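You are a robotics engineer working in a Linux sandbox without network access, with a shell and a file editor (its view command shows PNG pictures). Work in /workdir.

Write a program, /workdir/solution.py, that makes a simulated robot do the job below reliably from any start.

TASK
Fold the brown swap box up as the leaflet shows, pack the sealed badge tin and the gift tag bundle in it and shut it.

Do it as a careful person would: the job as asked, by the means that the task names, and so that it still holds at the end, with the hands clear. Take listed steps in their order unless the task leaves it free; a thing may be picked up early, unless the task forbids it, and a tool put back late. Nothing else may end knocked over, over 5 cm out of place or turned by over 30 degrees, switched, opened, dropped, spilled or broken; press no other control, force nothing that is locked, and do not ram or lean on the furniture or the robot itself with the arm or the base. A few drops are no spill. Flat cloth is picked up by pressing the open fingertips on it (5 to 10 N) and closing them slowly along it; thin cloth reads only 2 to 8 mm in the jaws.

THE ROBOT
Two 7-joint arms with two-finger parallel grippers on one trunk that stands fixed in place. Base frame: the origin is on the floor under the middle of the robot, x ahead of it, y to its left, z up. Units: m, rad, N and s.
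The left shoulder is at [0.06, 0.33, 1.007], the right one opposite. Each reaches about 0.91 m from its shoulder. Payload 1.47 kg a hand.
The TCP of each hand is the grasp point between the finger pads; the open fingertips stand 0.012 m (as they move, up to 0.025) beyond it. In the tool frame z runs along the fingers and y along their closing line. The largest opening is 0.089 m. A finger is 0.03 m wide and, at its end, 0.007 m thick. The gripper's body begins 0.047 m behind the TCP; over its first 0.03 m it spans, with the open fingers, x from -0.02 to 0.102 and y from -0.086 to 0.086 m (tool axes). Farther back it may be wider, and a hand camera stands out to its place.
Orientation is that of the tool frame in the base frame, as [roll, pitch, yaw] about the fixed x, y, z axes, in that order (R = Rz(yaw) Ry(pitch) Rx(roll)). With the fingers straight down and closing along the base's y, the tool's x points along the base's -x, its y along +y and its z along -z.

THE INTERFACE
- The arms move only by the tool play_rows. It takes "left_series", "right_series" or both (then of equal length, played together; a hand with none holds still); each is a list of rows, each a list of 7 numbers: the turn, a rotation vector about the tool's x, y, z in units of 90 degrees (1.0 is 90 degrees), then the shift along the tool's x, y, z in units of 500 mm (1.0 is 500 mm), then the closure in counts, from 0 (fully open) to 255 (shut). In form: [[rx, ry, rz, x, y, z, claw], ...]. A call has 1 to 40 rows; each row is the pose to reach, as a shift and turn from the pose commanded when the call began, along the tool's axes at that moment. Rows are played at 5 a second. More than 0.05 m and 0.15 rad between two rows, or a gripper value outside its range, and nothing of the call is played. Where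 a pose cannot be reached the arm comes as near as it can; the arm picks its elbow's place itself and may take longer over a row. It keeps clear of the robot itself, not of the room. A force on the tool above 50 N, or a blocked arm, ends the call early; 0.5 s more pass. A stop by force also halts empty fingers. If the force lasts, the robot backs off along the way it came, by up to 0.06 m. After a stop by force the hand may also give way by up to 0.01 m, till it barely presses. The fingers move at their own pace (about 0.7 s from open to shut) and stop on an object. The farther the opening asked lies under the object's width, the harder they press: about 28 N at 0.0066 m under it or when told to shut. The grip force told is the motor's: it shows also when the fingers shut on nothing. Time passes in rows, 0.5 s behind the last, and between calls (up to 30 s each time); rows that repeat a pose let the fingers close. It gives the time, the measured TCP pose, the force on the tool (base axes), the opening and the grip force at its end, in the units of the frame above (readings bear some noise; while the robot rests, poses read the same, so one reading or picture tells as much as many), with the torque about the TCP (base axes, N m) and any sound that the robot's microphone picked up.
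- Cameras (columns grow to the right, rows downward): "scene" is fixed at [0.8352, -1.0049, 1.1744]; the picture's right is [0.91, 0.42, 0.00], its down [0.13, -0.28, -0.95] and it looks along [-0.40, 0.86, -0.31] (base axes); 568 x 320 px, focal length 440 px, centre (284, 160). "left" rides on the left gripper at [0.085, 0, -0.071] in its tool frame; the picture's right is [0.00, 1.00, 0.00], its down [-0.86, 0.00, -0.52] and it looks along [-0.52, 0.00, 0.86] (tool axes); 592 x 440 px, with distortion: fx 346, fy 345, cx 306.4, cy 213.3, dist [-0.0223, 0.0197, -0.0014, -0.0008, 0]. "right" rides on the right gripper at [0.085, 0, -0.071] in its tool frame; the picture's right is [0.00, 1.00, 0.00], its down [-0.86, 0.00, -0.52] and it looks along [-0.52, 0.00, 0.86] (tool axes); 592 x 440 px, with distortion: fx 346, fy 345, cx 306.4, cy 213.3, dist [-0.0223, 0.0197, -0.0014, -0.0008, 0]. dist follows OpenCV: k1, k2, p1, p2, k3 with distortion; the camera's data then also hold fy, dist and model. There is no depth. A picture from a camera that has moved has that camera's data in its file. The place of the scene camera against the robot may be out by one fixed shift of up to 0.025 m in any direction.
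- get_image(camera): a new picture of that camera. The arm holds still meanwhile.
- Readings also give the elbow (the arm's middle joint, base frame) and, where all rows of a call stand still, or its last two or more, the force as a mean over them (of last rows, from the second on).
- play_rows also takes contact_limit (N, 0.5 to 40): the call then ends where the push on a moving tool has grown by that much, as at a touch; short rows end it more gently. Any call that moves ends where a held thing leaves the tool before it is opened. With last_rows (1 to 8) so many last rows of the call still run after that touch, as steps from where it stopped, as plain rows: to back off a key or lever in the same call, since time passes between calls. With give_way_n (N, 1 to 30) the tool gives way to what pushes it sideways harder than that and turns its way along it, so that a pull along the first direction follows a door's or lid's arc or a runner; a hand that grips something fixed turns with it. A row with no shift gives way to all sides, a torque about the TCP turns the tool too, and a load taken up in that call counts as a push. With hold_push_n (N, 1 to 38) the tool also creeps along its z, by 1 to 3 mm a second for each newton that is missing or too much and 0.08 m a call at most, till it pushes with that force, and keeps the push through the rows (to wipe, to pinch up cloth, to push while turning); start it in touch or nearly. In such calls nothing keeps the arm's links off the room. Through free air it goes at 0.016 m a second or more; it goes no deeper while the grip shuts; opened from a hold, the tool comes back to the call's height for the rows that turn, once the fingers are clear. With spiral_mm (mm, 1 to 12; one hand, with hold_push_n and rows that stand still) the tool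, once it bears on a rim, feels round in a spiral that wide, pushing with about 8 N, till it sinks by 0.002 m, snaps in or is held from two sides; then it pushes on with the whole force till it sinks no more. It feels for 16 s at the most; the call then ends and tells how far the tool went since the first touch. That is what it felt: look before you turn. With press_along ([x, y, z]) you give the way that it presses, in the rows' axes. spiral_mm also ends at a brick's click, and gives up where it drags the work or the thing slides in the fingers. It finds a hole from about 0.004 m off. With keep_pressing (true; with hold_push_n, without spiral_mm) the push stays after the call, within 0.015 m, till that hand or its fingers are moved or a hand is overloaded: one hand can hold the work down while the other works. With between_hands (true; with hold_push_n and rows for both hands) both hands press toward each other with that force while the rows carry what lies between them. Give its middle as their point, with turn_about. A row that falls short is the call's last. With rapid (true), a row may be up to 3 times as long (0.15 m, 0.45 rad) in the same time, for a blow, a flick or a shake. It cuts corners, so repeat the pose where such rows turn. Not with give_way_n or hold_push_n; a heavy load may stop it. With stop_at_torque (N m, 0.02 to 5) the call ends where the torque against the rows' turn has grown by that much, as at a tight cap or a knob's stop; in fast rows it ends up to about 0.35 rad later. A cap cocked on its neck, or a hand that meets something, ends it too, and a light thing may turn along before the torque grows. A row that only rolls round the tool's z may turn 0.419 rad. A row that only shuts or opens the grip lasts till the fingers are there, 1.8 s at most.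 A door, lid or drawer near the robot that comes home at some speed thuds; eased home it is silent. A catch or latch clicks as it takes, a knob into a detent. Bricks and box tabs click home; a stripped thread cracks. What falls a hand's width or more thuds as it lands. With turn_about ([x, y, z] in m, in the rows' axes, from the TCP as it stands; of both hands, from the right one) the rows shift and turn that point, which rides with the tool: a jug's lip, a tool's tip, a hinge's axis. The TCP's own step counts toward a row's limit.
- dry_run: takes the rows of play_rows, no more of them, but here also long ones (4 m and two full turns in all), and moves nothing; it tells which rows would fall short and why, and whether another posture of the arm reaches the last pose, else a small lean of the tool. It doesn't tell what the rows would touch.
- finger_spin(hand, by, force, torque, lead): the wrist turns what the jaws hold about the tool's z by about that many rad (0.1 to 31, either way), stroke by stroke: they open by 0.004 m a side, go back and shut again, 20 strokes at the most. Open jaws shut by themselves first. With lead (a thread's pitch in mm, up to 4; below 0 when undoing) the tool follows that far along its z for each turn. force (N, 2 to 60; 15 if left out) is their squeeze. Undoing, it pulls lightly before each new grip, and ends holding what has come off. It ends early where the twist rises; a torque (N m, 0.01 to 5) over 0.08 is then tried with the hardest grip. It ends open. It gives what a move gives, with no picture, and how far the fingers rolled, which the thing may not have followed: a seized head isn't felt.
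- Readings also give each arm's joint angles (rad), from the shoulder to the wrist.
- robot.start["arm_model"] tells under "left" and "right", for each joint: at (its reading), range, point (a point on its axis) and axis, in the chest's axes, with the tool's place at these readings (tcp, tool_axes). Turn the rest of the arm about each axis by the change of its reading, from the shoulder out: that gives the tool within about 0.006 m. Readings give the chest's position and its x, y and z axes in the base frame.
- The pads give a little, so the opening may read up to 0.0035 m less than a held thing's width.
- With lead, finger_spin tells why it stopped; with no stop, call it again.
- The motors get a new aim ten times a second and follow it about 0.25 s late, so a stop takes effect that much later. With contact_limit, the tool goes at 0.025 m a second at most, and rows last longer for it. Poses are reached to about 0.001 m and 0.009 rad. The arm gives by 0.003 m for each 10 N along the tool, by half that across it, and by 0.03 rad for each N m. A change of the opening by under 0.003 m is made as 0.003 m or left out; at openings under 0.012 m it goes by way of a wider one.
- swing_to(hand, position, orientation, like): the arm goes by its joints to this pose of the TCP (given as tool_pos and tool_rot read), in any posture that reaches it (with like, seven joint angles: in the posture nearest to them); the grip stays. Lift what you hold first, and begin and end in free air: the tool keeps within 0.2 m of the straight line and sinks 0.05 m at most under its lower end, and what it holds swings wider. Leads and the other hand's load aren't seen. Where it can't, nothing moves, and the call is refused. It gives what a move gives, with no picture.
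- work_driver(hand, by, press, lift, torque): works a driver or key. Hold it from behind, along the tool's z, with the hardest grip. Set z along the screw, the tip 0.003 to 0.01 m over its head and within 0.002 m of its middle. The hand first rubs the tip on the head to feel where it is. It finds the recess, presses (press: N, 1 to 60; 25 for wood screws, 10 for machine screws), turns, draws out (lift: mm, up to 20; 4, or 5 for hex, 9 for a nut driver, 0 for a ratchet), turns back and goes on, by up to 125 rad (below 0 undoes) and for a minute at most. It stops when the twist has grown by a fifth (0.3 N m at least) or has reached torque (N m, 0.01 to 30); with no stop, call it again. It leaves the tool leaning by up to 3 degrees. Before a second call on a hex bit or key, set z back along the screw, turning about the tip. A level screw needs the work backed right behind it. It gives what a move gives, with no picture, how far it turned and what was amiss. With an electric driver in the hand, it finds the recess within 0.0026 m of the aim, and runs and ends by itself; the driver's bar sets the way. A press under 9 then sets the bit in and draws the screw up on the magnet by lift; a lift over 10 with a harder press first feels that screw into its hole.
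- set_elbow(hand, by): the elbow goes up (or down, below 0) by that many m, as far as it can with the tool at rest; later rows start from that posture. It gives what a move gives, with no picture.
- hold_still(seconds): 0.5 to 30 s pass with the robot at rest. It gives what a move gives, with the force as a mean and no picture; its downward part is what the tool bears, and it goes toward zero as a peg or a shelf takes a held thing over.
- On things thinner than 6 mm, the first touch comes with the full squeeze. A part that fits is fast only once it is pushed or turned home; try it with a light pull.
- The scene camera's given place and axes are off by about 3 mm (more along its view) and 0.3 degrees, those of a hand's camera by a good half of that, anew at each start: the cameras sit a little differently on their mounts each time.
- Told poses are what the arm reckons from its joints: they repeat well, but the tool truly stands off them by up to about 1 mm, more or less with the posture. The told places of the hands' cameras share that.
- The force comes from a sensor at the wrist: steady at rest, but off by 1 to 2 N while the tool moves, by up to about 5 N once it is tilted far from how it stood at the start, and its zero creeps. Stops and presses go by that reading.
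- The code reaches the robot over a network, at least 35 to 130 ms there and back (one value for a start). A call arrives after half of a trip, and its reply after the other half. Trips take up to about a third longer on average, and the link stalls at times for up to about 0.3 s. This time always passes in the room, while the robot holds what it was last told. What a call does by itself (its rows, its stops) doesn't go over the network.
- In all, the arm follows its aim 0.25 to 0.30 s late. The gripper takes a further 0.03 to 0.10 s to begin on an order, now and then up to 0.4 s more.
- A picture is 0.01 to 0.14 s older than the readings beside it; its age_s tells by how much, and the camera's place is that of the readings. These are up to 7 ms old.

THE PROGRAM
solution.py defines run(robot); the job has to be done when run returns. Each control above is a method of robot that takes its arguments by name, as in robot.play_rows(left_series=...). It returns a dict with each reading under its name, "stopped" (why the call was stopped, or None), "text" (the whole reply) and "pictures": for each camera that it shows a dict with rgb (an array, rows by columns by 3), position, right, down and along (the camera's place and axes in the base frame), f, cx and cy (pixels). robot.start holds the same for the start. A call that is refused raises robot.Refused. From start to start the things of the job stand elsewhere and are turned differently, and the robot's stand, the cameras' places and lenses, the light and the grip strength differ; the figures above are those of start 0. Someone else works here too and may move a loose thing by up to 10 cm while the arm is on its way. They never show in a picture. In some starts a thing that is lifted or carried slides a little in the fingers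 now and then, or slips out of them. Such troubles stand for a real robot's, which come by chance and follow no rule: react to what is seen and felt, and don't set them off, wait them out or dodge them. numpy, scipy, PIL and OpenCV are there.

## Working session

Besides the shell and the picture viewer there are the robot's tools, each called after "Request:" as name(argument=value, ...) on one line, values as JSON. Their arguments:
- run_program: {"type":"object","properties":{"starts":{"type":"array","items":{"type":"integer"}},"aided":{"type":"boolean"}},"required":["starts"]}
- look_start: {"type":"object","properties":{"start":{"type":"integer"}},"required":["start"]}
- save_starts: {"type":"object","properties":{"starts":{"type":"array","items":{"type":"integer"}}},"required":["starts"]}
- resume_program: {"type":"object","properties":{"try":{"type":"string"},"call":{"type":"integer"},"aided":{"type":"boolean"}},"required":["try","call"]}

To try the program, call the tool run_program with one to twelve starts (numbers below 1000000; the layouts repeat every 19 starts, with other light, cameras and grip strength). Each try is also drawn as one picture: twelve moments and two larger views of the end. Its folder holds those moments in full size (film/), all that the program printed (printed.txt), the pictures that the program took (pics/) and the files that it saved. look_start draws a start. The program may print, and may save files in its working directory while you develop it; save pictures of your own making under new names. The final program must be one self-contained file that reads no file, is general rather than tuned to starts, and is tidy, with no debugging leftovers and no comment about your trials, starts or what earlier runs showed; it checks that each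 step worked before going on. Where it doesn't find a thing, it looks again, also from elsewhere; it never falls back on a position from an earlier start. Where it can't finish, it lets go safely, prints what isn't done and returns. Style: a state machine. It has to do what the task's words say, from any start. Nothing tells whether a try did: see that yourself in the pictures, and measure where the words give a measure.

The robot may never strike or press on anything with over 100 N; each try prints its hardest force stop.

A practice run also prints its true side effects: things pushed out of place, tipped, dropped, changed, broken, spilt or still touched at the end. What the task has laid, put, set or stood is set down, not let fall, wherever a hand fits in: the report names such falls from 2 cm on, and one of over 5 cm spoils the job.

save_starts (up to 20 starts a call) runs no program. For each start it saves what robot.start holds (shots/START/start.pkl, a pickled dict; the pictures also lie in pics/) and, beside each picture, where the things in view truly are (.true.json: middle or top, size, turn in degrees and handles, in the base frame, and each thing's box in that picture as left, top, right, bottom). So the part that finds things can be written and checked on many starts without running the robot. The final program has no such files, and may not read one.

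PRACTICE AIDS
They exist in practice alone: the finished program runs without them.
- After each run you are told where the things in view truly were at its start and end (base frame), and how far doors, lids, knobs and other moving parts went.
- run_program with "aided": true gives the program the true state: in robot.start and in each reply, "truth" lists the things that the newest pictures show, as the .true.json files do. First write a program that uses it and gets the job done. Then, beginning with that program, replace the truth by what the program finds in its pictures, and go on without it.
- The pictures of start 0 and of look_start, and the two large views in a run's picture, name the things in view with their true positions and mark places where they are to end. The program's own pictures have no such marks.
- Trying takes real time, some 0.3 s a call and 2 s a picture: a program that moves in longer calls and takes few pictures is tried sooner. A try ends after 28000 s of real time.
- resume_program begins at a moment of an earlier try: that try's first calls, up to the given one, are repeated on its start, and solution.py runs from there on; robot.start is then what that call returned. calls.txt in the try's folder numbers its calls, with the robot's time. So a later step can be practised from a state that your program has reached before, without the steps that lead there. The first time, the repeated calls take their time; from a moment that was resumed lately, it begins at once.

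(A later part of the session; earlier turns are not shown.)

View /workdir/pics/m_scene_0.png

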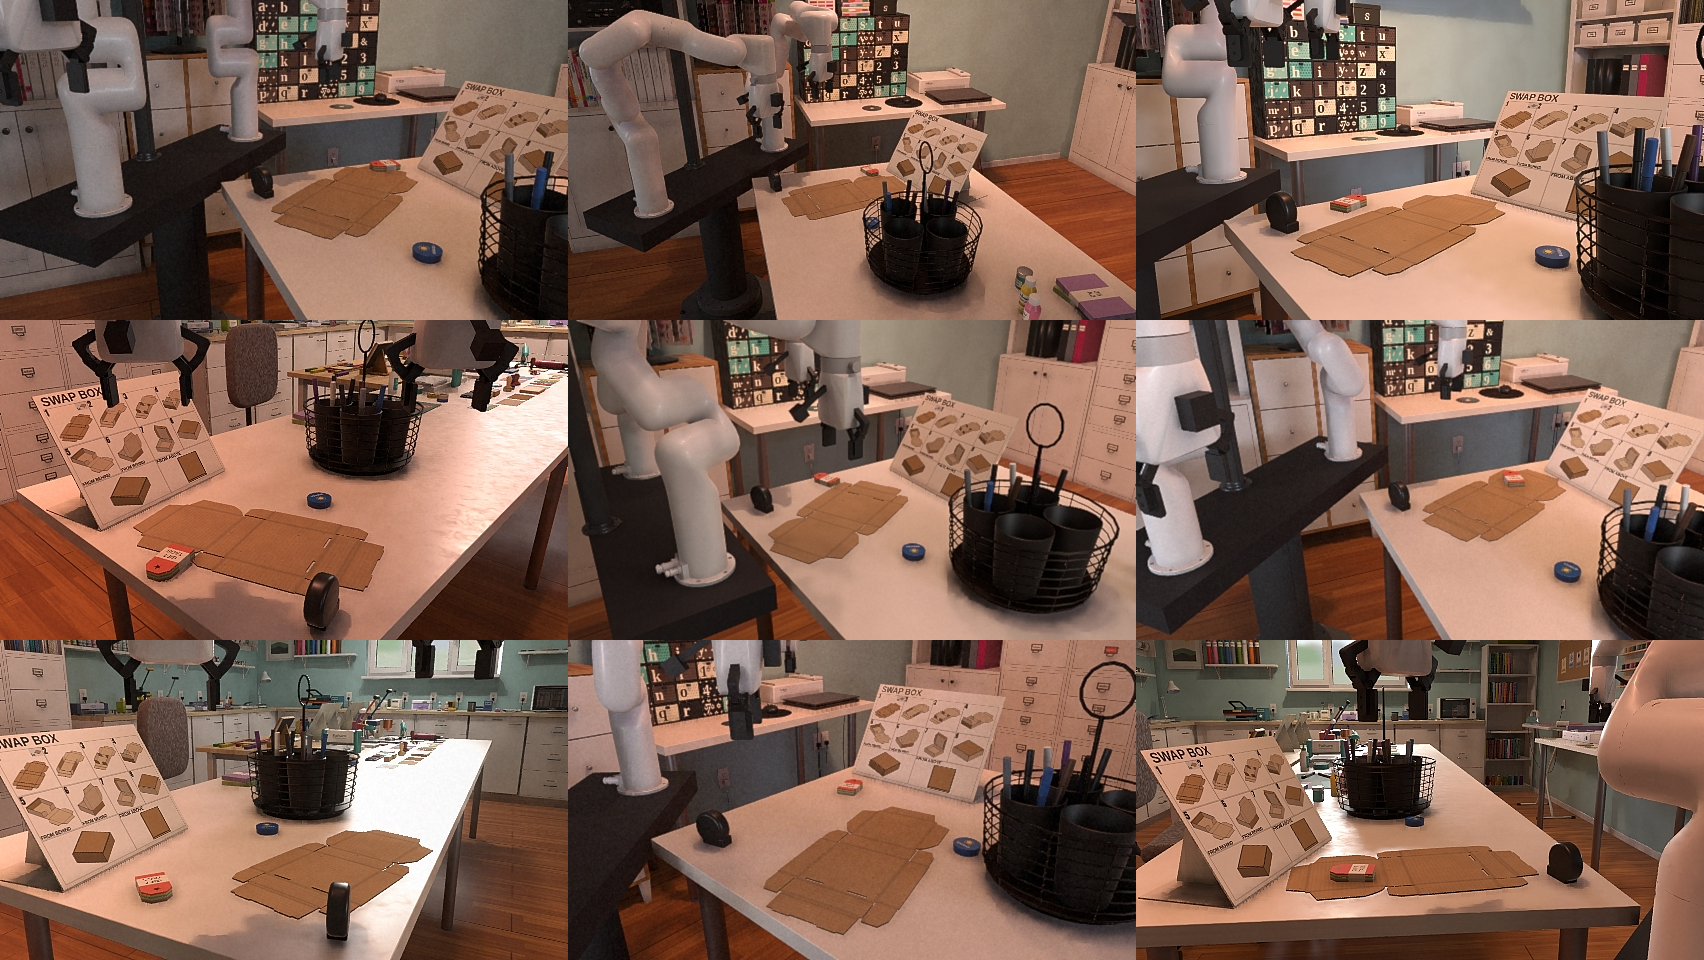

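View /workdir/pics/m_scene_1.png

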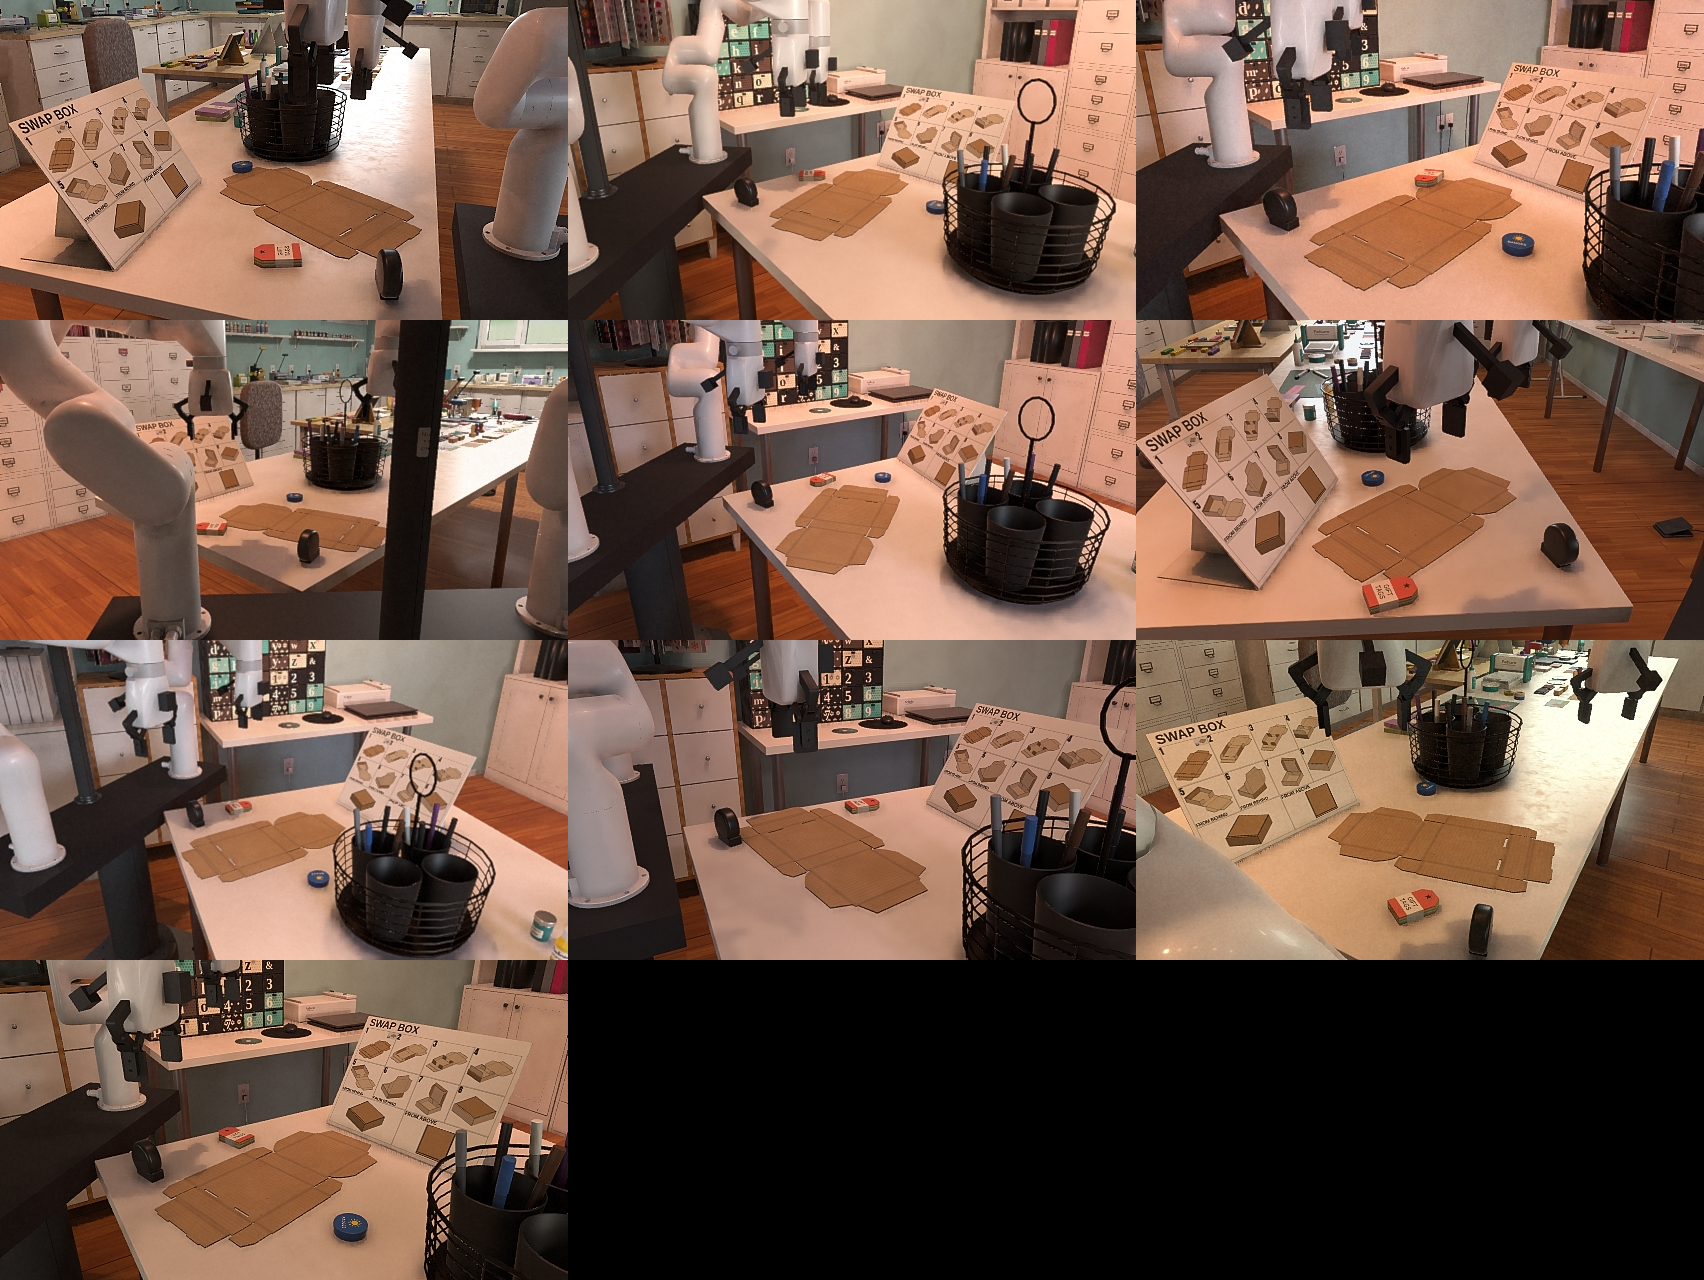

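View /workdir/pics/m_left_0.png

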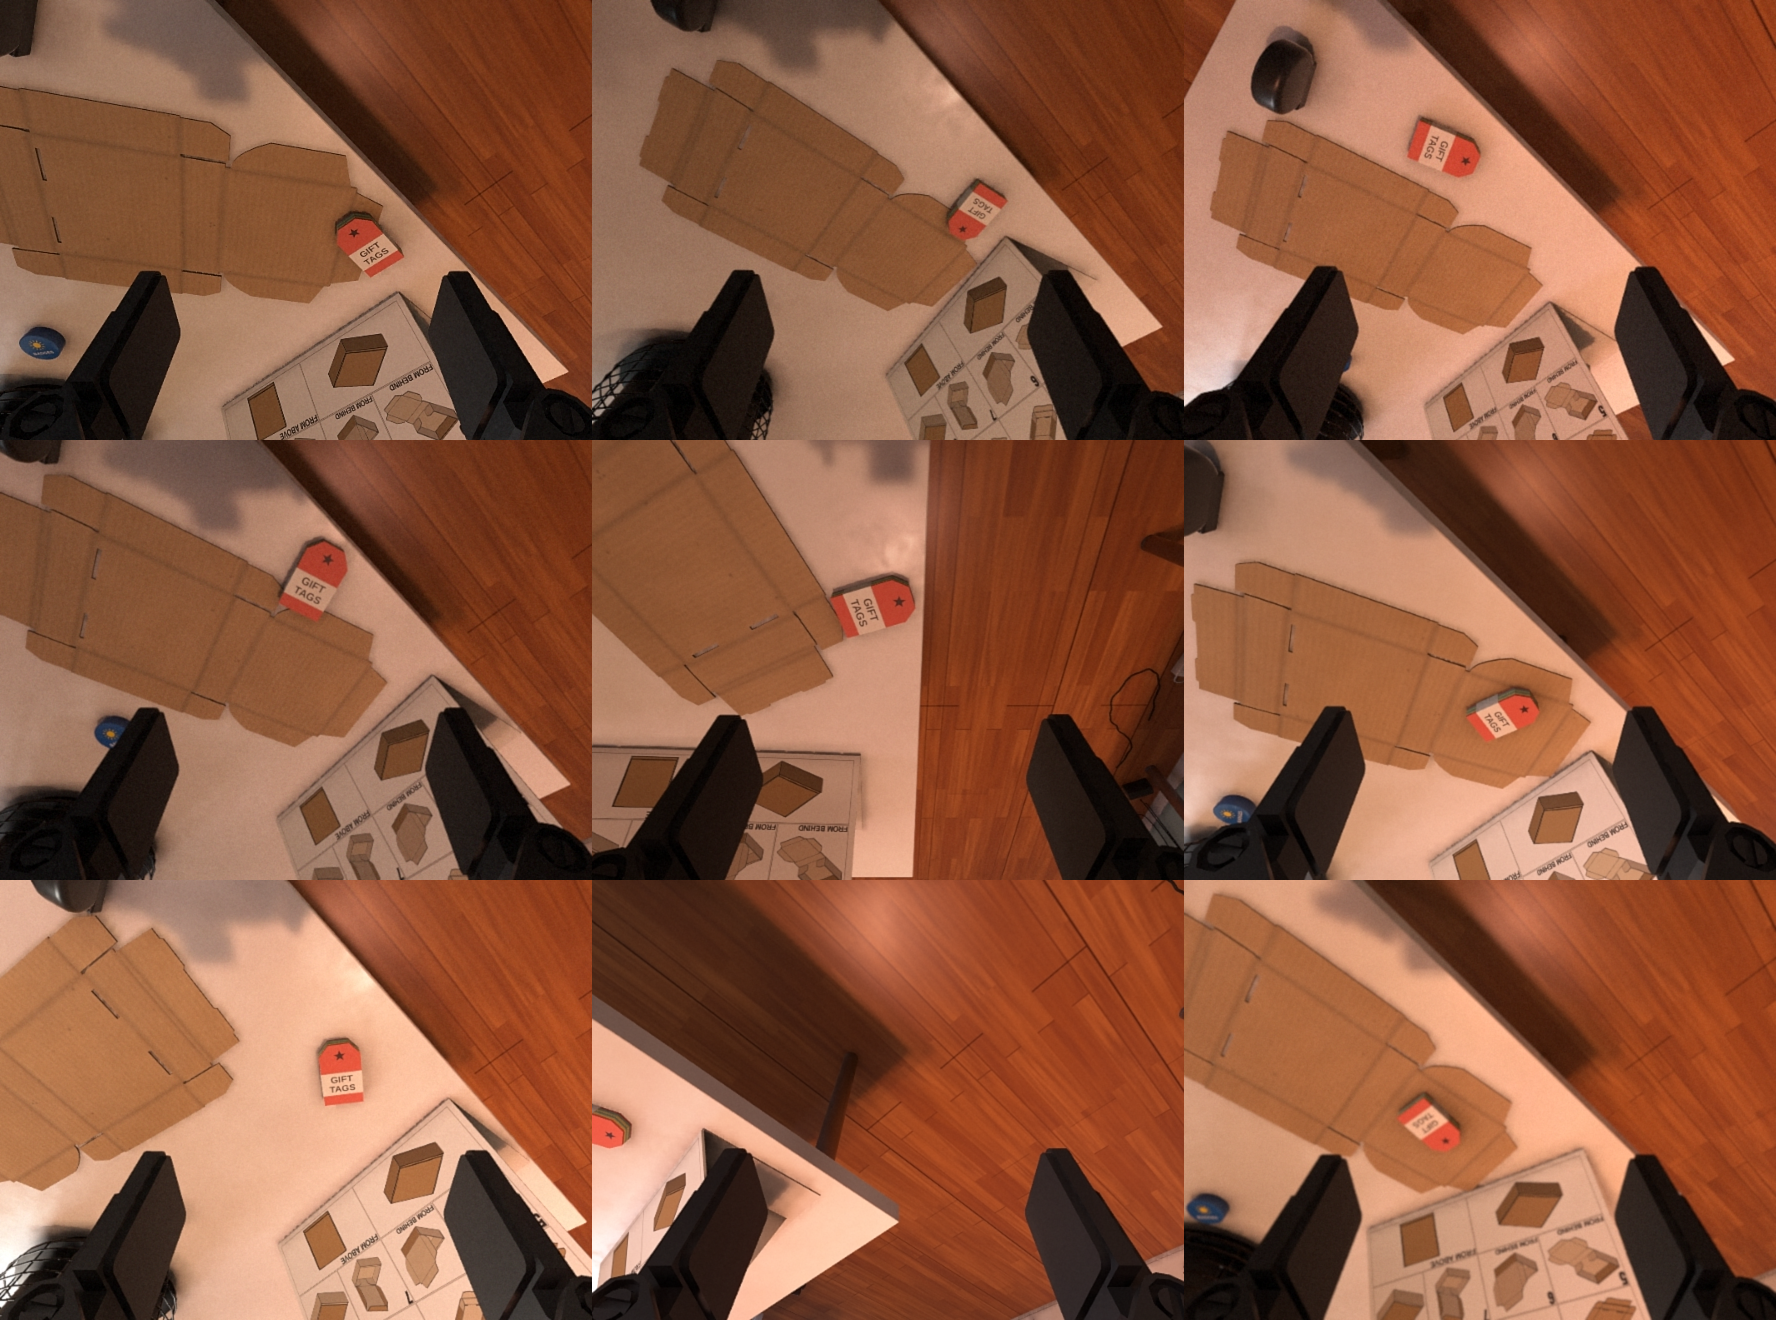

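```bash
mkdir -p /workdir/dev && cd /workdir/dev && cat > base.py <<'E'
import numpy as np, cv2, json
from scipy.spatial.transform import Rotation as Rot, Slerp
def unit(v):
    v=np.asarray(v,float); return v/np.linalg.norm(v)
def frame(z,y):
    z=unit(z); y=np.asarray(y,float); y=unit(y-z*(y@z)); return np.column_stack([np.cross(y,z),y,z])
def rpy(R): return [float(a) for a in Rot.from_matrix(R).as_euler('xyz')]
def rot(axis,deg): return Rot.from_rotvec(unit(axis)*np.radians(deg)).as_matrix()
CAM_P=np.array([0.085,0,-0.071]); CAM_R=np.array([[0,1,0],[-0.8552,0,-0.5182],[-0.5182,0,0.8552]]).T
def cam_pose(eye,target,down):
    a=unit(np.array(target)-np.array(eye)); d=np.array(down,float); d=unit(d-a*(d@a)); r=np.cross(d,a)
    R=np.column_stack([r,d,a])@CAM_R.T
    return np.array(eye)-R@CAM_P,R
class Rig:
    def __init__(s,robot):
        s.r=robot; s.last=robot.start; s.cmd={}; s.claw={'left':0,'right':0}
        for h in ('left','right'): s.sync(h)
    def meas(s,h): return np.array(s.last[h+'_tool_pos']),Rot.from_euler('xyz',s.last[h+'_tool_rot']).as_matrix()
    def sync(s,h): s.cmd[h]=s.meas(h)
    def swing(s,h,p,R,**k):
        s.last=s.r.swing_to(hand=h,position=[float(a) for a in p],orientation=rpy(R),**k); s.sync(h); return s.last
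E
cat > e1.py <<'E'
def run(robot):
    import os
    print(os.getcwd(), os.listdir('.'), os.path.exists('/workdir/dev/base.py'))
    print([a for a in dir(robot) if not a.startswith('__')])
    g=Rig(robot)
    for t in robot.start.get('truth',[]): print(t)
    c=np.array([0.809,0.23,0.859]); a=np.radians(-38)
    u=np.array([np.cos(a),np.sin(a),0]); n=np.array([np.sin(a),-np.cos(a),0])
    nn=unit(n*0.85+np.array([0,0,0.55])); up=np.cross(nn,u)
    print(n,up)
    for du,dv,d in [(0,0,0.33),(-0.09,0.04,0.2),(0.09,0.04,0.2),(-0.09,-0.04,0.22),(0.09,-0.04,0.22)]:
        t=c+u*du+up*dv
        p,R=cam_pose(t+nn*d,t,up)
        try:
            r=g.swing('left',p,R); 
            r=robot.get_image(camera='left')
            print(r['text'], [k for k in r])
        except robot.Refused as e: print('ref',e)
E
cat base.py e1.py > ../solution.py
```

```text
(no output)
```

Request:
run_program(starts=[6], aided=true)

```text
start 6: the program ran to its end; ended at 4 s after 8 calls; force stops 0; side effects: none; picture: runs/002_start6/film.png
truly, at the start (base frame, m): brown swap box middle [0.553, -0.165, 0.737], turned -148.0 degrees; sealed badge tin middle [0.821, -0.133, 0.743], turned -95.0 degrees; brown swap box inside top [0.554, -0.166, 0.738], turned -148.0 degrees; gift tag bundle middle [0.563, 0.134, 0.743], turned 98.0 degrees; brown swap box inner wall middle [0.475, -0.039, 0.737], turned to 0.0 degrees (shut 90.0, open 0.0); brown swap box wall top middle [0.488, -0.06, 0.737], turned to -0.0 degrees (shut 90.0, open 0.0); tape measure case middle [0.354, -0.099, 0.771], turned -30.0 degrees; brown swap box left front ear middle [0.584, -0.028, 0.737], turned to -0.0 degrees (shut 90.0, open 0.0); brown swap box front wall middle [0.501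, -0.081, 0.737], turned to -0.2 degrees (shut 90.0, open 0.0); brown swap box right side middle [0.47, -0.216, 0.737], turned to -0.0 degrees (shut 90.0, open 0.0); brown swap box right front ear middle [0.417, -0.131, 0.737], turned to -0.0 degrees (shut 90.0, open 0.0); brown swap box right back ear middle [0.521, -0.299, 0.737], turned to 0.0 degrees (shut 90.0, open 0.0); brown swap box left side middle [0.637, -0.113, 0.737], turned to -0.0 degrees (shut 90.0, open 0.0); brown swap box back wall middle [0.605, -0.248, 0.737], turned to 0.0 degrees (shut 90.0, open 0.0); brown swap box right lid wing middle [0.58, -0.376, 0.737], turned to 0.0 degrees (shut 90.0, open 0.0); box leaflet middle [0.809, 0.23, 0.859], turned -38.0 degrees
truly, at the end (base frame, m): brown swap box middle [0.553, -0.165, 0.737], turned -148.0 degrees; sealed badge tin middle [0.821, -0.133, 0.743], turned -95.0 degrees; brown swap box inside top [0.554, -0.166, 0.738], turned -148.0 degrees; gift tag bundle middle [0.563, 0.134, 0.743], turned 98.0 degrees; box leaflet middle [0.809, 0.23, 0.859], turned -38.0 degrees; brown swap box left front ear middle [0.584, -0.028, 0.737], turned to -0.0 degrees (shut 90.0, open 0.0); tape measure case middle [0.354, -0.099, 0.771], turned -30.0 degrees; brown swap box inner wall middle [0.475, -0.039, 0.737], turned to 0.0 degrees (shut 90.0, open 0.0); brown swap box right side middle [0.47, -0.216, 0.737], turned to -0.0 degrees (shut 90.0, open 0.0); brown swap box left side middle [0.637, -0.113, 0.737], turned to -0.0 degrees (shut 90.0, open 0.0); brown swap box wall top middle [0.488, -0.06, 0.737], turned to -0.0 degrees (shut 90.0, open 0.0); brown swap box right front ear middle [0.417, -0.131, 0.737], turned to -0.0 degrees (shut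 90.0, open 0.0); brown swap box right back ear middle [0.521, -0.299, 0.737], turned to 0.0 degrees (shut 90.0, open 0.0); brown swap box front wall middle [0.501, -0.081, 0.737], turned to -0.2 degrees (shut 90.0, open 0.0); brown swap box back wall middle [0.605, -0.248, 0.737], turned to 0.0 degrees (shut 90.0, open 0.0); brown swap box right lid wing middle [0.58, -0.376, 0.737], turned to 0.0 degrees (shut 90.0, open 0.0)
truly, parts that move: brown swap box inner wall turns from 90 (shut) to 0 (open) degrees: 0 at the start, 0 to 0 on the way, 0 at the end; brown swap box wall top turns from 90 (shut) to 0 (open) degrees: -0 at the start, -0 to -0 on the way, -0 at the end; brown swap box left front ear turns from 90 (shut) to 0 (open) degrees: -0 at the start, -0 to -0 on the way, -0 at the end; brown swap box front wall turns from 90 (shut) to 0 (open) degrees: -0.2 at the start, -0.2 to -0.2 on the way, -0.2 at the end; brown swap box right side turns from 90 (shut) to 0 (open) degrees: -0 at the start, -0 to -0 on the way, -0 at the end; brown swap box right front ear turns from 90 (shut) to 0 (open) degrees: -0 at the start, -0 to -0 on the way, -0 at the end; brown swap box right back ear turns from 90 (shut) to 0 (open) degrees: 0 at the start, 0 to 0 on the way, 0 at the end; brown swap box left side turns from 90 (shut) to 0 (open) degrees: -0 at the start, -0 to -0 on the way, -0 at the end
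.0, 'shut_open': [90.0, 0.0]}
{'name': 'brown swap box wall top', 'centre': [0.488, -0.06, 0.737], 'moves': 'turns', 'axis': [0.85, 0.53, 0.0], 'pivot': [0.49, -0.063, 0.737], 'now': -0.0, 'shut_open': [90.0, 0.0]}
{'name': 'tape measure case', 'centre': [0.354, -0.099, 0.771], 'size': [0.072, 0.028, 0.072], 'yaw': -30.0, 'tilt': 0, 'foot_top_z': [0.735, 0.807]}
{'name': 'brown swap box left front ear', 'centre': [0.584, -0.028, 0.737], 'handles': [[0.565, -0.015, 0.737]], 'moves': 'turns', 'axis': [0.85, 0.53, 0.0], 'pivot': [0.599, -0.05, 0.737], 'now': -0.0, 'shut_open': [90.0, 0.0]}
{'name': 'brown swap box front wall', 'centre': [0.501, -0.081, 0.737], 'moves': 'turns', 'axis': [0.85, 0.53, 0.0], 'pivot': [0.513, -0.1, 0.737], 'now': -0.2, 'shut_open': [90.0, 0.0]}
{'name': 'brown swap box right side', 'centre': [0.47, -0.216, 0.737], 'moves': 'turns', 'axis': [-0.53, 0.85, 0.0], 'pivot': [0.488, -0.205, 0.737], 'now': -0.0, 'shut_open': [90.0, 0.0]}
{'name': 'brown swap box right front ear', 'centre': [0.417, -0.131, 0.737], 'handles': [[0.41, -0.111, 0.737]], 'moves': 'turns', 'axis': [0.85, 0.53, 0.0], 'pivot': [0.431, -0.155, 0.737], 'now': -0.0, 'shut_open': [90.0, 0.0]}
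{'name': 'brown swap box right back ear', 'centre': [0.521, -0.299, 0.737], 'handles': [[0.534, -0.312, 0.737]], 'moves': 'turns', 'axis': [-0.85, -0.53, 0.0], 'pivot': [0.508, -0.279, 0.737], 'now': 0.0, 'shut_open': [90.0, 0.0]}
{'name': 'brown swap box left side', 'centre': [0.637, -0.113, 0.737], 'moves': 'turns', 'axis': [0.53, -0.85, 0.0], 'pivot': [0.618, -0.124, 0.737], 'now': -0.0, 'shut_open': [90.0, 0.0]}
{'name': 'brown swap box back wall', 'centre': [0.605, -0.248, 0.737], 'moves': 'turns', 'axis': [-0.85, -0.53, 0.0], 'pivot': [0.594, -0.23, 0.737], 'now': 0.0, 'shut_open': [90.0, 0.0]}
{'name': 'brown swap box right lid wing', 'centre': [0.58, -0.376, 0.737], 'handles': [[0.576, -0.39, 0.737]], 'moves': 'turns', 'axis': [-0.53, 0.85, 0.0], 'pivot': [0.593, -0.365, 0.737], 'now': 0.0, 'shut_open': [90.0, 0.0]}
{'name': 'box leaflet', 'centre': [0.809, 0.23, 0.859], 'size': [0.38, 0.183, 0.248], 'yaw': -38.0, 'tilt': 0, 'foot_top_z': [0.735, 0.983]}
[-0.61566148 -0.78801075  0.        ] [0.33445888 0.42808785 0.83957016]
taken ['stopped', 'text', 'taken', 'truth', 'pictures']
taken ['stopped', 'text', 'taken', 'truth', 'pictures']
ref it found no way there; nothing moved
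taken ['stopped', 'text', 'taken', 'truth', 'pictures']
ref it found no way there; nothing moved
```

```bash
cd /workdir; ls -R runs/002_start6 | head -50; head -c 1500 runs/002_start6/printed.txt; cat runs/002_start6/calls.txt
```

```text
runs/002_start6:
calls.txt
film
film.png
pics
printed.txt
solution.py

runs/002_start6/film:
00_0s.png
01_0s.png
02_0s.png
03_0s.png
04_0s.png
05_0s.png
06_4s.png
07_4s.png
08_4s.png
09_4s.png
10_4s.png
11_4s.png

runs/002_start6/pics:
000_left.json
000_left.png
000_right.json
000_right.png
000_scene.json
000_scene.png
002_left.json
002_left.png
004_left.json
004_left.png
007_left.json
007_left.png
/workdir/runs/002_start6 ['.link', 'solution.py', 'printed.txt', 'pics'] True
['Refused', '_answer', '_n', 'start']
{'name': 'brown swap box', 'centre': [0.553, -0.165, 0.737], 'size': [0.153, 0.153, 0.003], 'yaw': -148.0, 'tilt': 0, 'foot_top_z': [0.735, 0.738]}
{'name': 'sealed badge tin', 'centre': [0.821, -0.133, 0.743], 'size': [0.054, 0.054, 0.017], 'yaw': -95.0, 'tilt': 0, 'foot_top_z': [0.735, 0.752]}
{'name': 'brown swap box inside', 'top': [0.554, -0.166, 0.738], 'size': [0.126, 0.116], 'yaw': -148.0}
{'name': 'gift tag bundle', 'centre': [0.563, 0.134, 0.743], 'size': [0.048, 0.08, 0.017], 'yaw': 98.0, 'tilt': 0, 'foot_top_z': [0.735, 0.752]}
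{'name': 'brown swap box inner wall', 'centre': [0.475, -0.039, 0.737], 'handles': [[0.468, -0.028, 0.737]], 'moves': 'turns', 'axis': [0.85, 0.53, 0.0], 'pivot': [0.487, -0.057, 0.737], 'now': 0.0, 'shut_open': [90.0, 0.0]}
{'name': 'brown swap box wall top', 'centre': [0.488, -0.06, 0.737], 'moves': 'turns', 'axis': [0.85, 0.53, 0.0], 'pivot': [0.49, -0.063, 0.737], 'now': -0.0, 'shut_open': [90.0, 0.0]}
{'name': 'tape measure case', 'centre': [0.354, -0.099, 0.771], 'size': [0.072, 0.028, 0.072], 'yaw': -30.0, 'tilt': 0, 'foot_top_z': [0.735, 0.807]}
{'name': 'brown swap box left front ear', 'centre': [0.584, -0.028, 0.737], 'handles': [[0.565, -0.015, 0.737]], 'moves': 'turns', 'axis': [0.85, 0.53, 0.0], 'pivot': [0.599, -0.05, 0.737], 'now': -0.0, 'shut_open': [90.0, 0.0]}
{'name': 'brown swap box front wall', 'centre': [1 1.8 s swing_to
2 1.9 s get_image
3 3.3 s swing_to
4 3.4 s get_image
5 4.4 s swing_to
6 4.4 s get_image
```

```bash
cd /workdir; python3 -c "
from PIL import Image
ims=[Image.open(f'runs/002_start6/pics/00{i}_left.png').rotate(180).resize((1184,880),Image.LANCZOS) for i in (2,4,7)]
for i,m in enumerate(ims): m.save(f'pics/leaf{i}.png')
"
```

```text
(no output)
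```

View /workdir/pics/leaf0.png

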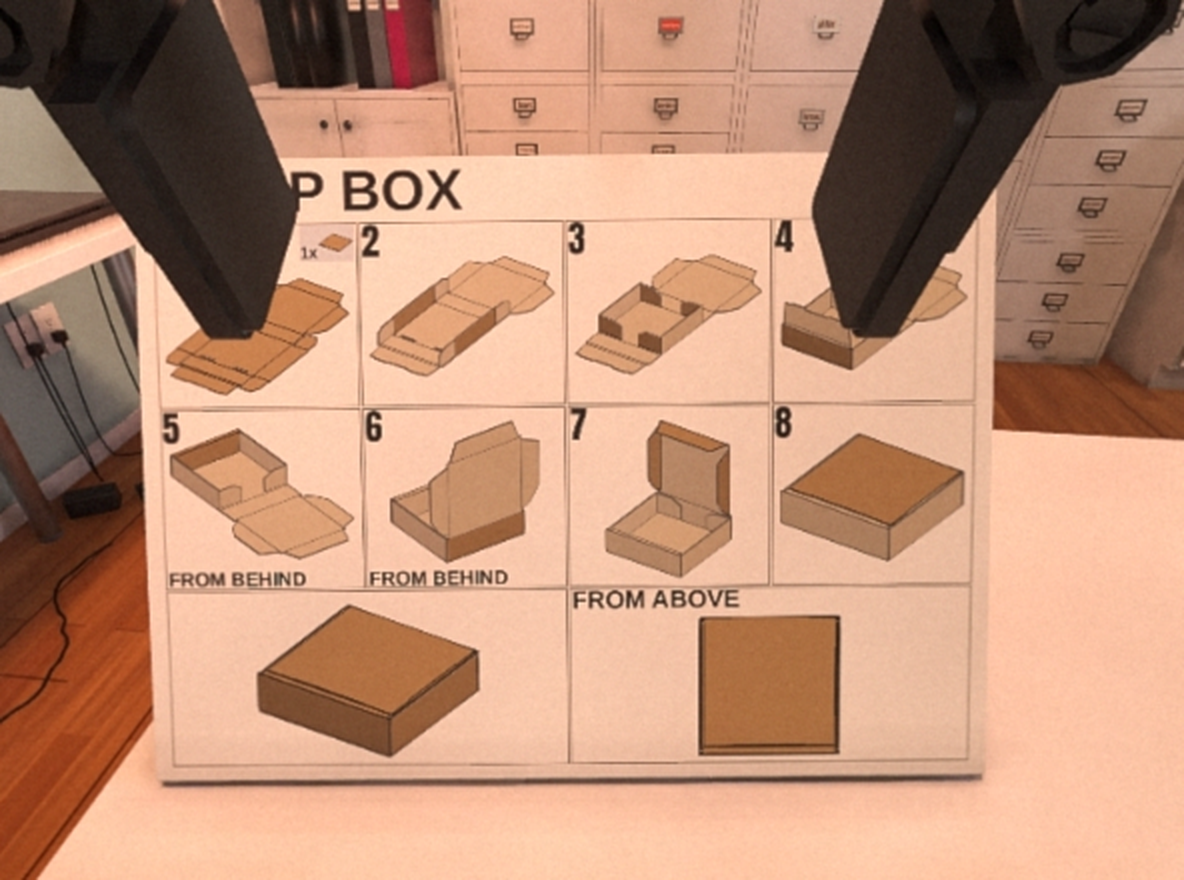

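View /workdir/pics/leaf1.png

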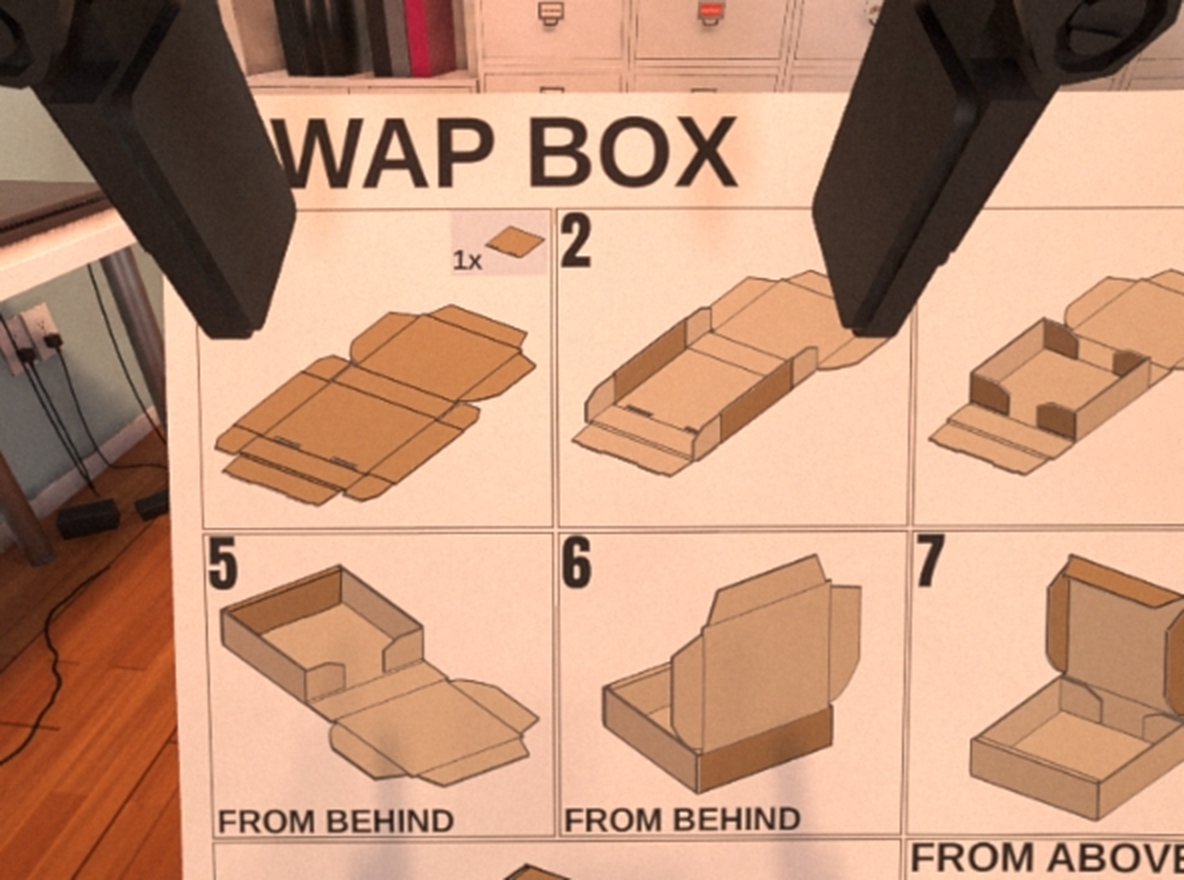

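```bash
cd /workdir/dev
cat > base.py <<'E'
import numpy as np, cv2, json, pickle, time
from scipy.spatial.transform import Rotation as Rot, Slerp
HANDS=('left','right')
Z=np.array([0,0,1.0])
def unit(v):
    v=np.asarray(v,float); return v/np.linalg.norm(v)
def frame(z,y):
    z=unit(z); y=np.asarray(y,float); y=unit(y-z*(y@z)); return np.column_stack([np.cross(y,z),y,z])
def rpy(R): return [float(a) for a in Rot.from_matrix(R).as_euler('xyz')]
def rot(axis,deg): return Rot.from_rotvec(unit(axis)*np.radians(deg)).as_matrix()
def rv(R): return Rot.from_matrix(R).as_rotvec()
CAM_P=np.array([0.085,0,-0.071]); CAM_R=np.array([[0,1,0],[-0.8552,0,-0.5182],[-0.5182,0,0.8552]]).T
def cam_pose(eye,target,down):
    a=unit(np.array(target)-np.array(eye)); d=np.array(down,float); d=unit(d-a*(d@a)); r=np.cross(d,a)
    R=np.column_stack([r,d,a])@CAM_R.T
    return np.array(eye)-R@CAM_P,R
def counts(w): return float(np.clip(255*(1-w/0.0887),0,255))
class Rig:
    def __init__(s,robot):
        s.r=robot; s.last=robot.start; s.cmd={}; s.claw={}
        for h in HANDS:
            s.sync(h); s.claw[h]=counts(s.last[h+'_width'])
            if s.claw[h]>245: s.claw[h]=255
    def meas(s,h): return np.array(s.last[h+'_tool_pos']),Rot.from_euler('xyz',s.last[h+'_tool_rot']).as_matrix()
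    def force(s,h): return np.array(s.last[h+'_wrist_force'])
    def sync(s,h): s.cmd[h]=s.meas(h)
    def swing(s,h,p,R,**k):
        s.last=s.r.swing_to(hand=h,position=[float(a) for a in p],orientation=rpy(R),**k); s.sync(h); return s.last
    def rows(s,h,poses):
        p0,R0=s.cmd[h]
        return [[float(a) for a in rv(R0.T@R)/(np.pi/2)]+[float(a) for a in R0.T@(p-p0)/0.5]+[float(c)] for p,R,c in poses]
    def play(s,paths,step=0.03,turn=0.13,**k):
        """paths: {hand: [(p,R[,claw]),...]} equal length"""
        n=len(next(iter(paths.values())))
        cur={h:(s.cmd[h][0],s.cmd[h][1],s.claw[h]) for h in paths}
        out={h:[] for h in paths}
        for i in range(n):
            nxt={h:(np.array(paths[h][i][0],float),paths[h][i][1],paths[h][i][2] if len(paths[h][i])>2 else cur[h][2]) for h in paths}
            m=max(max(np.linalg.norm(nxt[h][0]-cur[h][0])/step,np.linalg.norm(rv(cur[h][1].T@nxt[h][1]))/turn) for h in paths)
            m=max(1,int(np.ceil(m-1e-6)))
            for h in paths:
                w=rv(cur[h][1].T@nxt[h][1])
                for j in range(1,m+1):
                    t=j/m
                    out[h].append((cur[h][0]+(nxt[h][0]-cur[h][0])*t,cur[h][1]@Rot.from_rotvec(w*t).as_matrix(),cur[h][2]+(nxt[h][2]-cur[h][2])*t))
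            cur=nxt
        N=len(next(iter(out.values())))
        for a in range(0,N,40):
            args={h+'_series':s.rows(h,out[h][a:a+40]) for h in paths}
            s.last=s.r.play_rows(**args,**k)
            for h in paths:
                e=out[h][a:a+40][-1]; s.cmd[h]=(e[0],e[1]); s.claw[h]=e[2]
            if s.last['stopped']:
                for h in paths: s.sync(h)
                break
        return s.last
    def go(s,h,p,R=None,claw=None,**k):
        return s.play({h:[(p,s.cmd[h][1] if R is None else R,s.claw[h] if claw is None else claw)]},**k)
    def grip(s,h,c): return s.go(h,s.cmd[h][0],claw=c)
    def pic(s,c):
        r=s.r.get_image(camera=c); s.truth=r.get('truth'); return r['pictures'][c]
E
cat > e2.py <<'E'
def run(robot):
    g=Rig(robot)
    T={t['name']:t for t in robot.start['truth']}
    b=T['brown swap box']; c=np.array(b['centre']); a=np.radians(b['yaw'])
    ex=np.array([np.cos(a),np.sin(a),0]); ey=np.cross(Z,ex)
    g.go('right',[0.3,-0.5,1.1])
    for x,y,d in [(0,0.03,0.36),(0.02,-0.11,0.2),(0.02,0.0,0.2),(0.02,0.17,0.2)]:
        t=c+ex*x+ey*y
        p,R=cam_pose(t+Z*d-ex*0.0,t,ex)
        t0=time.time(); r=g.go('left',p,R); print(time.time()-t0, r['clock']); print(r['text']); print([k for k in r]); print(p,rpy(R))
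        g.pic('left'); print(json.dumps(g.truth))
    R=frame(-Z,[0,1,0])
    p=np.array([0.55,0.25,0.85]); g.go('left',p,R)
    for cl in (0,50,100,150,200,230,255):
        r=g.grip('left',cl); w=r['left_width']
        r=g.go('left',[p[0],p[1],0.77]); r=g.go('left',[p[0],p[1],0.73],step=0.002,contact_limit=3)
        print(cl,w,r['left_tool_pos'],r['left_wrist_force'],r['stopped'],r['clock'])
        r=g.go('left',g.cmd['left'][0]); print('   stay',r['left_tool_pos'],r['left_wrist_force'])
        r=g.go('left',g.cmd['left'][0]-Z*0.002); print('   -2mm',r['left_tool_pos'],r['left_wrist_force'])
        r=g.go('left',[p[0],p[1],0.79]); print('   up',r['left_tool_pos'],r['left_wrist_force'])
    print(r['text'])
    g.pic('left'); g.pic('scene')
E
cat base.py e2.py > ../solution.py
```

```text
(no output)
```

Request:
run_program(starts=[2], aided=true)

```text
start 2: the program ran to its end; ended at 82 s after 54 calls; force stops 0; side effects: none; picture: runs/003_start2/film.png
truly, at the start (base frame, m): brown swap box middle [0.6, 0.011, 0.736], turned -30.0 degrees; sealed badge tin middle [0.878, -0.065, 0.743], turned 90.0 degrees; brown swap box inside top [0.601, 0.012, 0.738], turned -30.0 degrees; gift tag bundle middle [0.476, 0.161, 0.743], turned -24.0 degrees; tape measure case middle [0.389, 0.007, 0.771], turned -30.0 degrees; brown swap box inner wall middle [0.526, -0.117, 0.736], turned to 0.0 degrees (shut 90.0, open 0.0); brown swap box wall top middle [0.538, -0.096, 0.736], turned to 0.0 degrees (shut 90.0, open 0.0); brown swap box left front ear middle [0.465, -0.027, 0.736], turned to -0.0 degrees (shut 90.0, open 0.0); brown swap box front wall middle [0.551, -0.075, 0.736], turned to -0.0 degrees (shut 90.0, open 0.0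); brown swap box right front ear middle [0.635, -0.125, 0.736], turned to -0.0 degrees (shut 90.0, open 0.0); brown swap box left back ear middle [0.564, 0.144, 0.736], turned to 0.0 degrees (shut 90.0, open 0.0); brown swap box left side middle [0.515, 0.06, 0.736], turned to 0.0 degrees (shut 90.0, open 0.0); brown swap box left lid wing middle [0.62, 0.223, 0.736], turned to 0.0 degrees (shut 90.0, open 0.0); brown swap box right side middle [0.685, -0.038, 0.736], turned to 0.0 degrees (shut 90.0, open 0.0); brown swap box back wall middle [0.649, 0.096, 0.736], turned to -0.0 degrees (shut 90.0, open 0.0); brown swap box lid middle [0.696, 0.176, 0.736], turned to 0.0 degrees (shut 90.0, open 0.0)
truly, at the end (base frame, m): brown swap box middle [0.6, 0.011, 0.736], turned -30.0 degrees; sealed badge tin middle [0.878, -0.065, 0.743], turned 90.0 degrees; brown swap box inside top [0.601, 0.012, 0.738], turned -30.0 degrees; gift tag bundle middle [0.476, 0.161, 0.743], turned -24.0 degrees; brown swap box left lid wing middle [0.62, 0.223, 0.736], turned to 0.0 degrees (shut 90.0, open 0.0); brown swap box left back ear middle [0.564, 0.144, 0.736], turned to 0.0 degrees (shut 90.0, open 0.0); brown swap box left side middle [0.515, 0.06, 0.736], turned to 0.0 degrees (shut 90.0, open 0.0); brown swap box lid middle [0.696, 0.176, 0.736], turned to 0.0 degrees (shut 90.0, open 0.0); brown swap box lid flap middle [0.74, 0.253, 0.736], turned to 0.0 degrees (shut 90.0, open 0.0); brown swap box back wall middle [0.649, 0.096, 0.736], turned to -0.0 degrees (shut 90.0, open 0.0); tape measure case middle [0.389, 0.007, 0.771], turned -30.0 degrees; brown swap box left front ear middle [0.465, -0.027, 0.736], turned to -0.0 degrees (shut 90.0, open 0.0); brown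 swap box right lid wing middle [0.773, 0.135, 0.736], turned to 0.0 degrees (shut 90.0, open 0.0); brown swap box right back ear middle [0.733, 0.046, 0.736], turned to 0.0 degrees (shut 90.0, open 0.0); brown swap box front wall middle [0.551, -0.075, 0.736], turned to -0.0 degrees (shut 90.0, open 0.0); brown swap box right side middle [0.685, -0.038, 0.736], turned to 0.0 degrees (shut 90.0, open 0.0)
truly, parts that move: brown swap box inner wall turns from 90 (shut) to 0 (open) degrees: 0 at the start, 0 to 0 on the way, 0 at the end; brown swap box wall top turns from 90 (shut) to 0 (open) degrees: 0 at the start, 0 to 0 on the way, 0 at the end; brown swap box left front ear turns from 90 (shut) to 0 (open) degrees: -0 at the start, -0 to -0 on the way, -0 at the end; brown swap box front wall turns from 90 (shut) to 0 (open) degrees: -0 at the start, -0 to -0 on the way, -0 at the end; brown swap box right front ear turns from 90 (shut) to 0 (open) degrees: -0 at the start, -0 to -0 on the way, -0 at the end; brown swap box left back ear turns from 90 (shut) to 0 (open) degrees: 0 at the start, 0 to 0 on the way, 0 at the end; brown swap box left side turns from 90 (shut) to 0 (open) degrees: 0 at the start, 0 to 0 on the way, 0 at the end; brown swap box left lid wing turns from 90 (shut) to 0 (open) degrees: 0 at the start, 0 to 0 on the way, 0 at the end
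003, 0.736], "now": -0.0, "shut_open": [90.0, 0.0]}, {"name": "brown swap box front wall", "centre": [0.551, -0.075, 0.736], "moves": "turns", "axis": [-0.87, 0.5, 0.0], "pivot": [0.562, -0.056, 0.736], "now": -0.0, "shut_open": [90.0, 0.0]}]
0 0.0887 [0.477, 0.3238, 0.7966] [0.2, 0.4, 0.0] None 21.2
   stay [0.477, 0.3238, 0.7968] [0.2, 0.4, -0.2]
   -2mm [0.4771, 0.3241, 0.7948] [0.4, -0.2, 0.0]
   up [0.4667, 0.3262, 0.8564] [0.2, -0.1, -0.2]
50 0.0719 [0.4766, 0.3237, 0.7968] [0.0, 0.1, -0.1] None 30.7
   stay [0.4766, 0.3239, 0.7968] [0.0, 0.0, -0.2]
   -2mm [0.4776, 0.324, 0.7946] [-0.1, 0.2, 0.1]
   up [0.4664, 0.3258, 0.8559] [0.4, 0.0, -0.1]
100 0.0539 [0.4767, 0.3241, 0.7968] [0.1, 0.2, -0.3] None 40.2
   stay [0.4767, 0.3241, 0.797] [0.2, 0.2, -0.2]
   -2mm [0.4769, 0.324, 0.795] [0.3, 0.1, -0.1]
   up [0.467, 0.3255, 0.8563] [0.3, 0.1, -0.6]
150 0.0369 [0.4774, 0.3239, 0.7971] [0.3, 0.2, 0.0] None 49.7
   stay [0.4772, 0.3239, 0.7969] [0.2, 0.1, 0.1]
   -2mm [0.4773, 0.3237, 0.7949] [-0.1, 0.2, 0.3]
   up [0.4668, 0.3253, 0.8566] [-0.2, -0.2, -0.3]
200 0.0189 [0.4767, 0.3237, 0.7972] [-0.2, 0.1, -0.2] None 59.2
   stay [0.4766, 0.3238, 0.7973] [-0.2, -0.1, -0.4]
   -2mm [0.4775, 0.3241, 0.795] [0.2, -0.2, 0.0]
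   up [0.467, 0.326, 0.8565] [-0.1, 0.0, 0.2]
230 0.0081 [0.4773, 0.3237, 0.7973] [-0.1, -0.2, 0.0] None 68.7
   stay [0.4772, 0.3238, 0.7974] [-0.1, -0.1, 0.1]
   -2mm [0.4774, 0.3237, 0.7952] [0.1, 0.0, 0.0]
   up [0.4664, 0.3256, 0.8565] [-0.1, 0.1, 0.1]
255 0.0 [0.4771, 0.3239, 0.797] [0.3, 0.0, 0.1] None 78.3
   stay [0.4771, 0.324, 0.7971] [0.3, 0.1, 0.0]
   -2mm [0.477, 0.3239, 0.7948] [-0.4, 0.0, -0.4]
   up [0.4665, 0.325, 0.857] [-0.2, -0.1, -0.2]
clock: 81.3
left_tool_pos: [0.4665, 0.325, 0.857]
left_tool_rot: [-3.079, 0.171, -2.979]
left_wrist_force: [-0.2, -0.1, -0.2]
left_ft_torque: [0.02, -0.04, 0.0]
left_width: 0.0
left_gripper_force: 22.9
left_joint angles: [-1.511, 1.676, 1.852, 2.466, -1.541, 1.695, -2.049]
left_elbow: [0.1281, 0.6192, 0.9911]
right_tool_pos: [0.3002, -0.5002, 1.0996]
right_tool_rot: [-3.141, 0.0, 3.141]
right_wrist_force: [0.1, 0.5, -0.1]
right_ft_torque: [-0.08, 0.03, 0.0]
right_width: 0.0887
right_gripper_force: 0.1
right_joint angles: [0.92, -1.173, -0.703, 2.126, -0.705, 1.974, -2.862]
right_elbow: [-0.0669, -0.553, 1.1569]
left joints allow a turn about the tool's z of: [0.873, -5.061]
chest position: [-0.0002, -0.0002, 1.007]
chest axes: [[1.0, 0.0, 0.0001], [0.0, 1.0, 0.0], [-0.0001, 0.0, 1.0]]
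```

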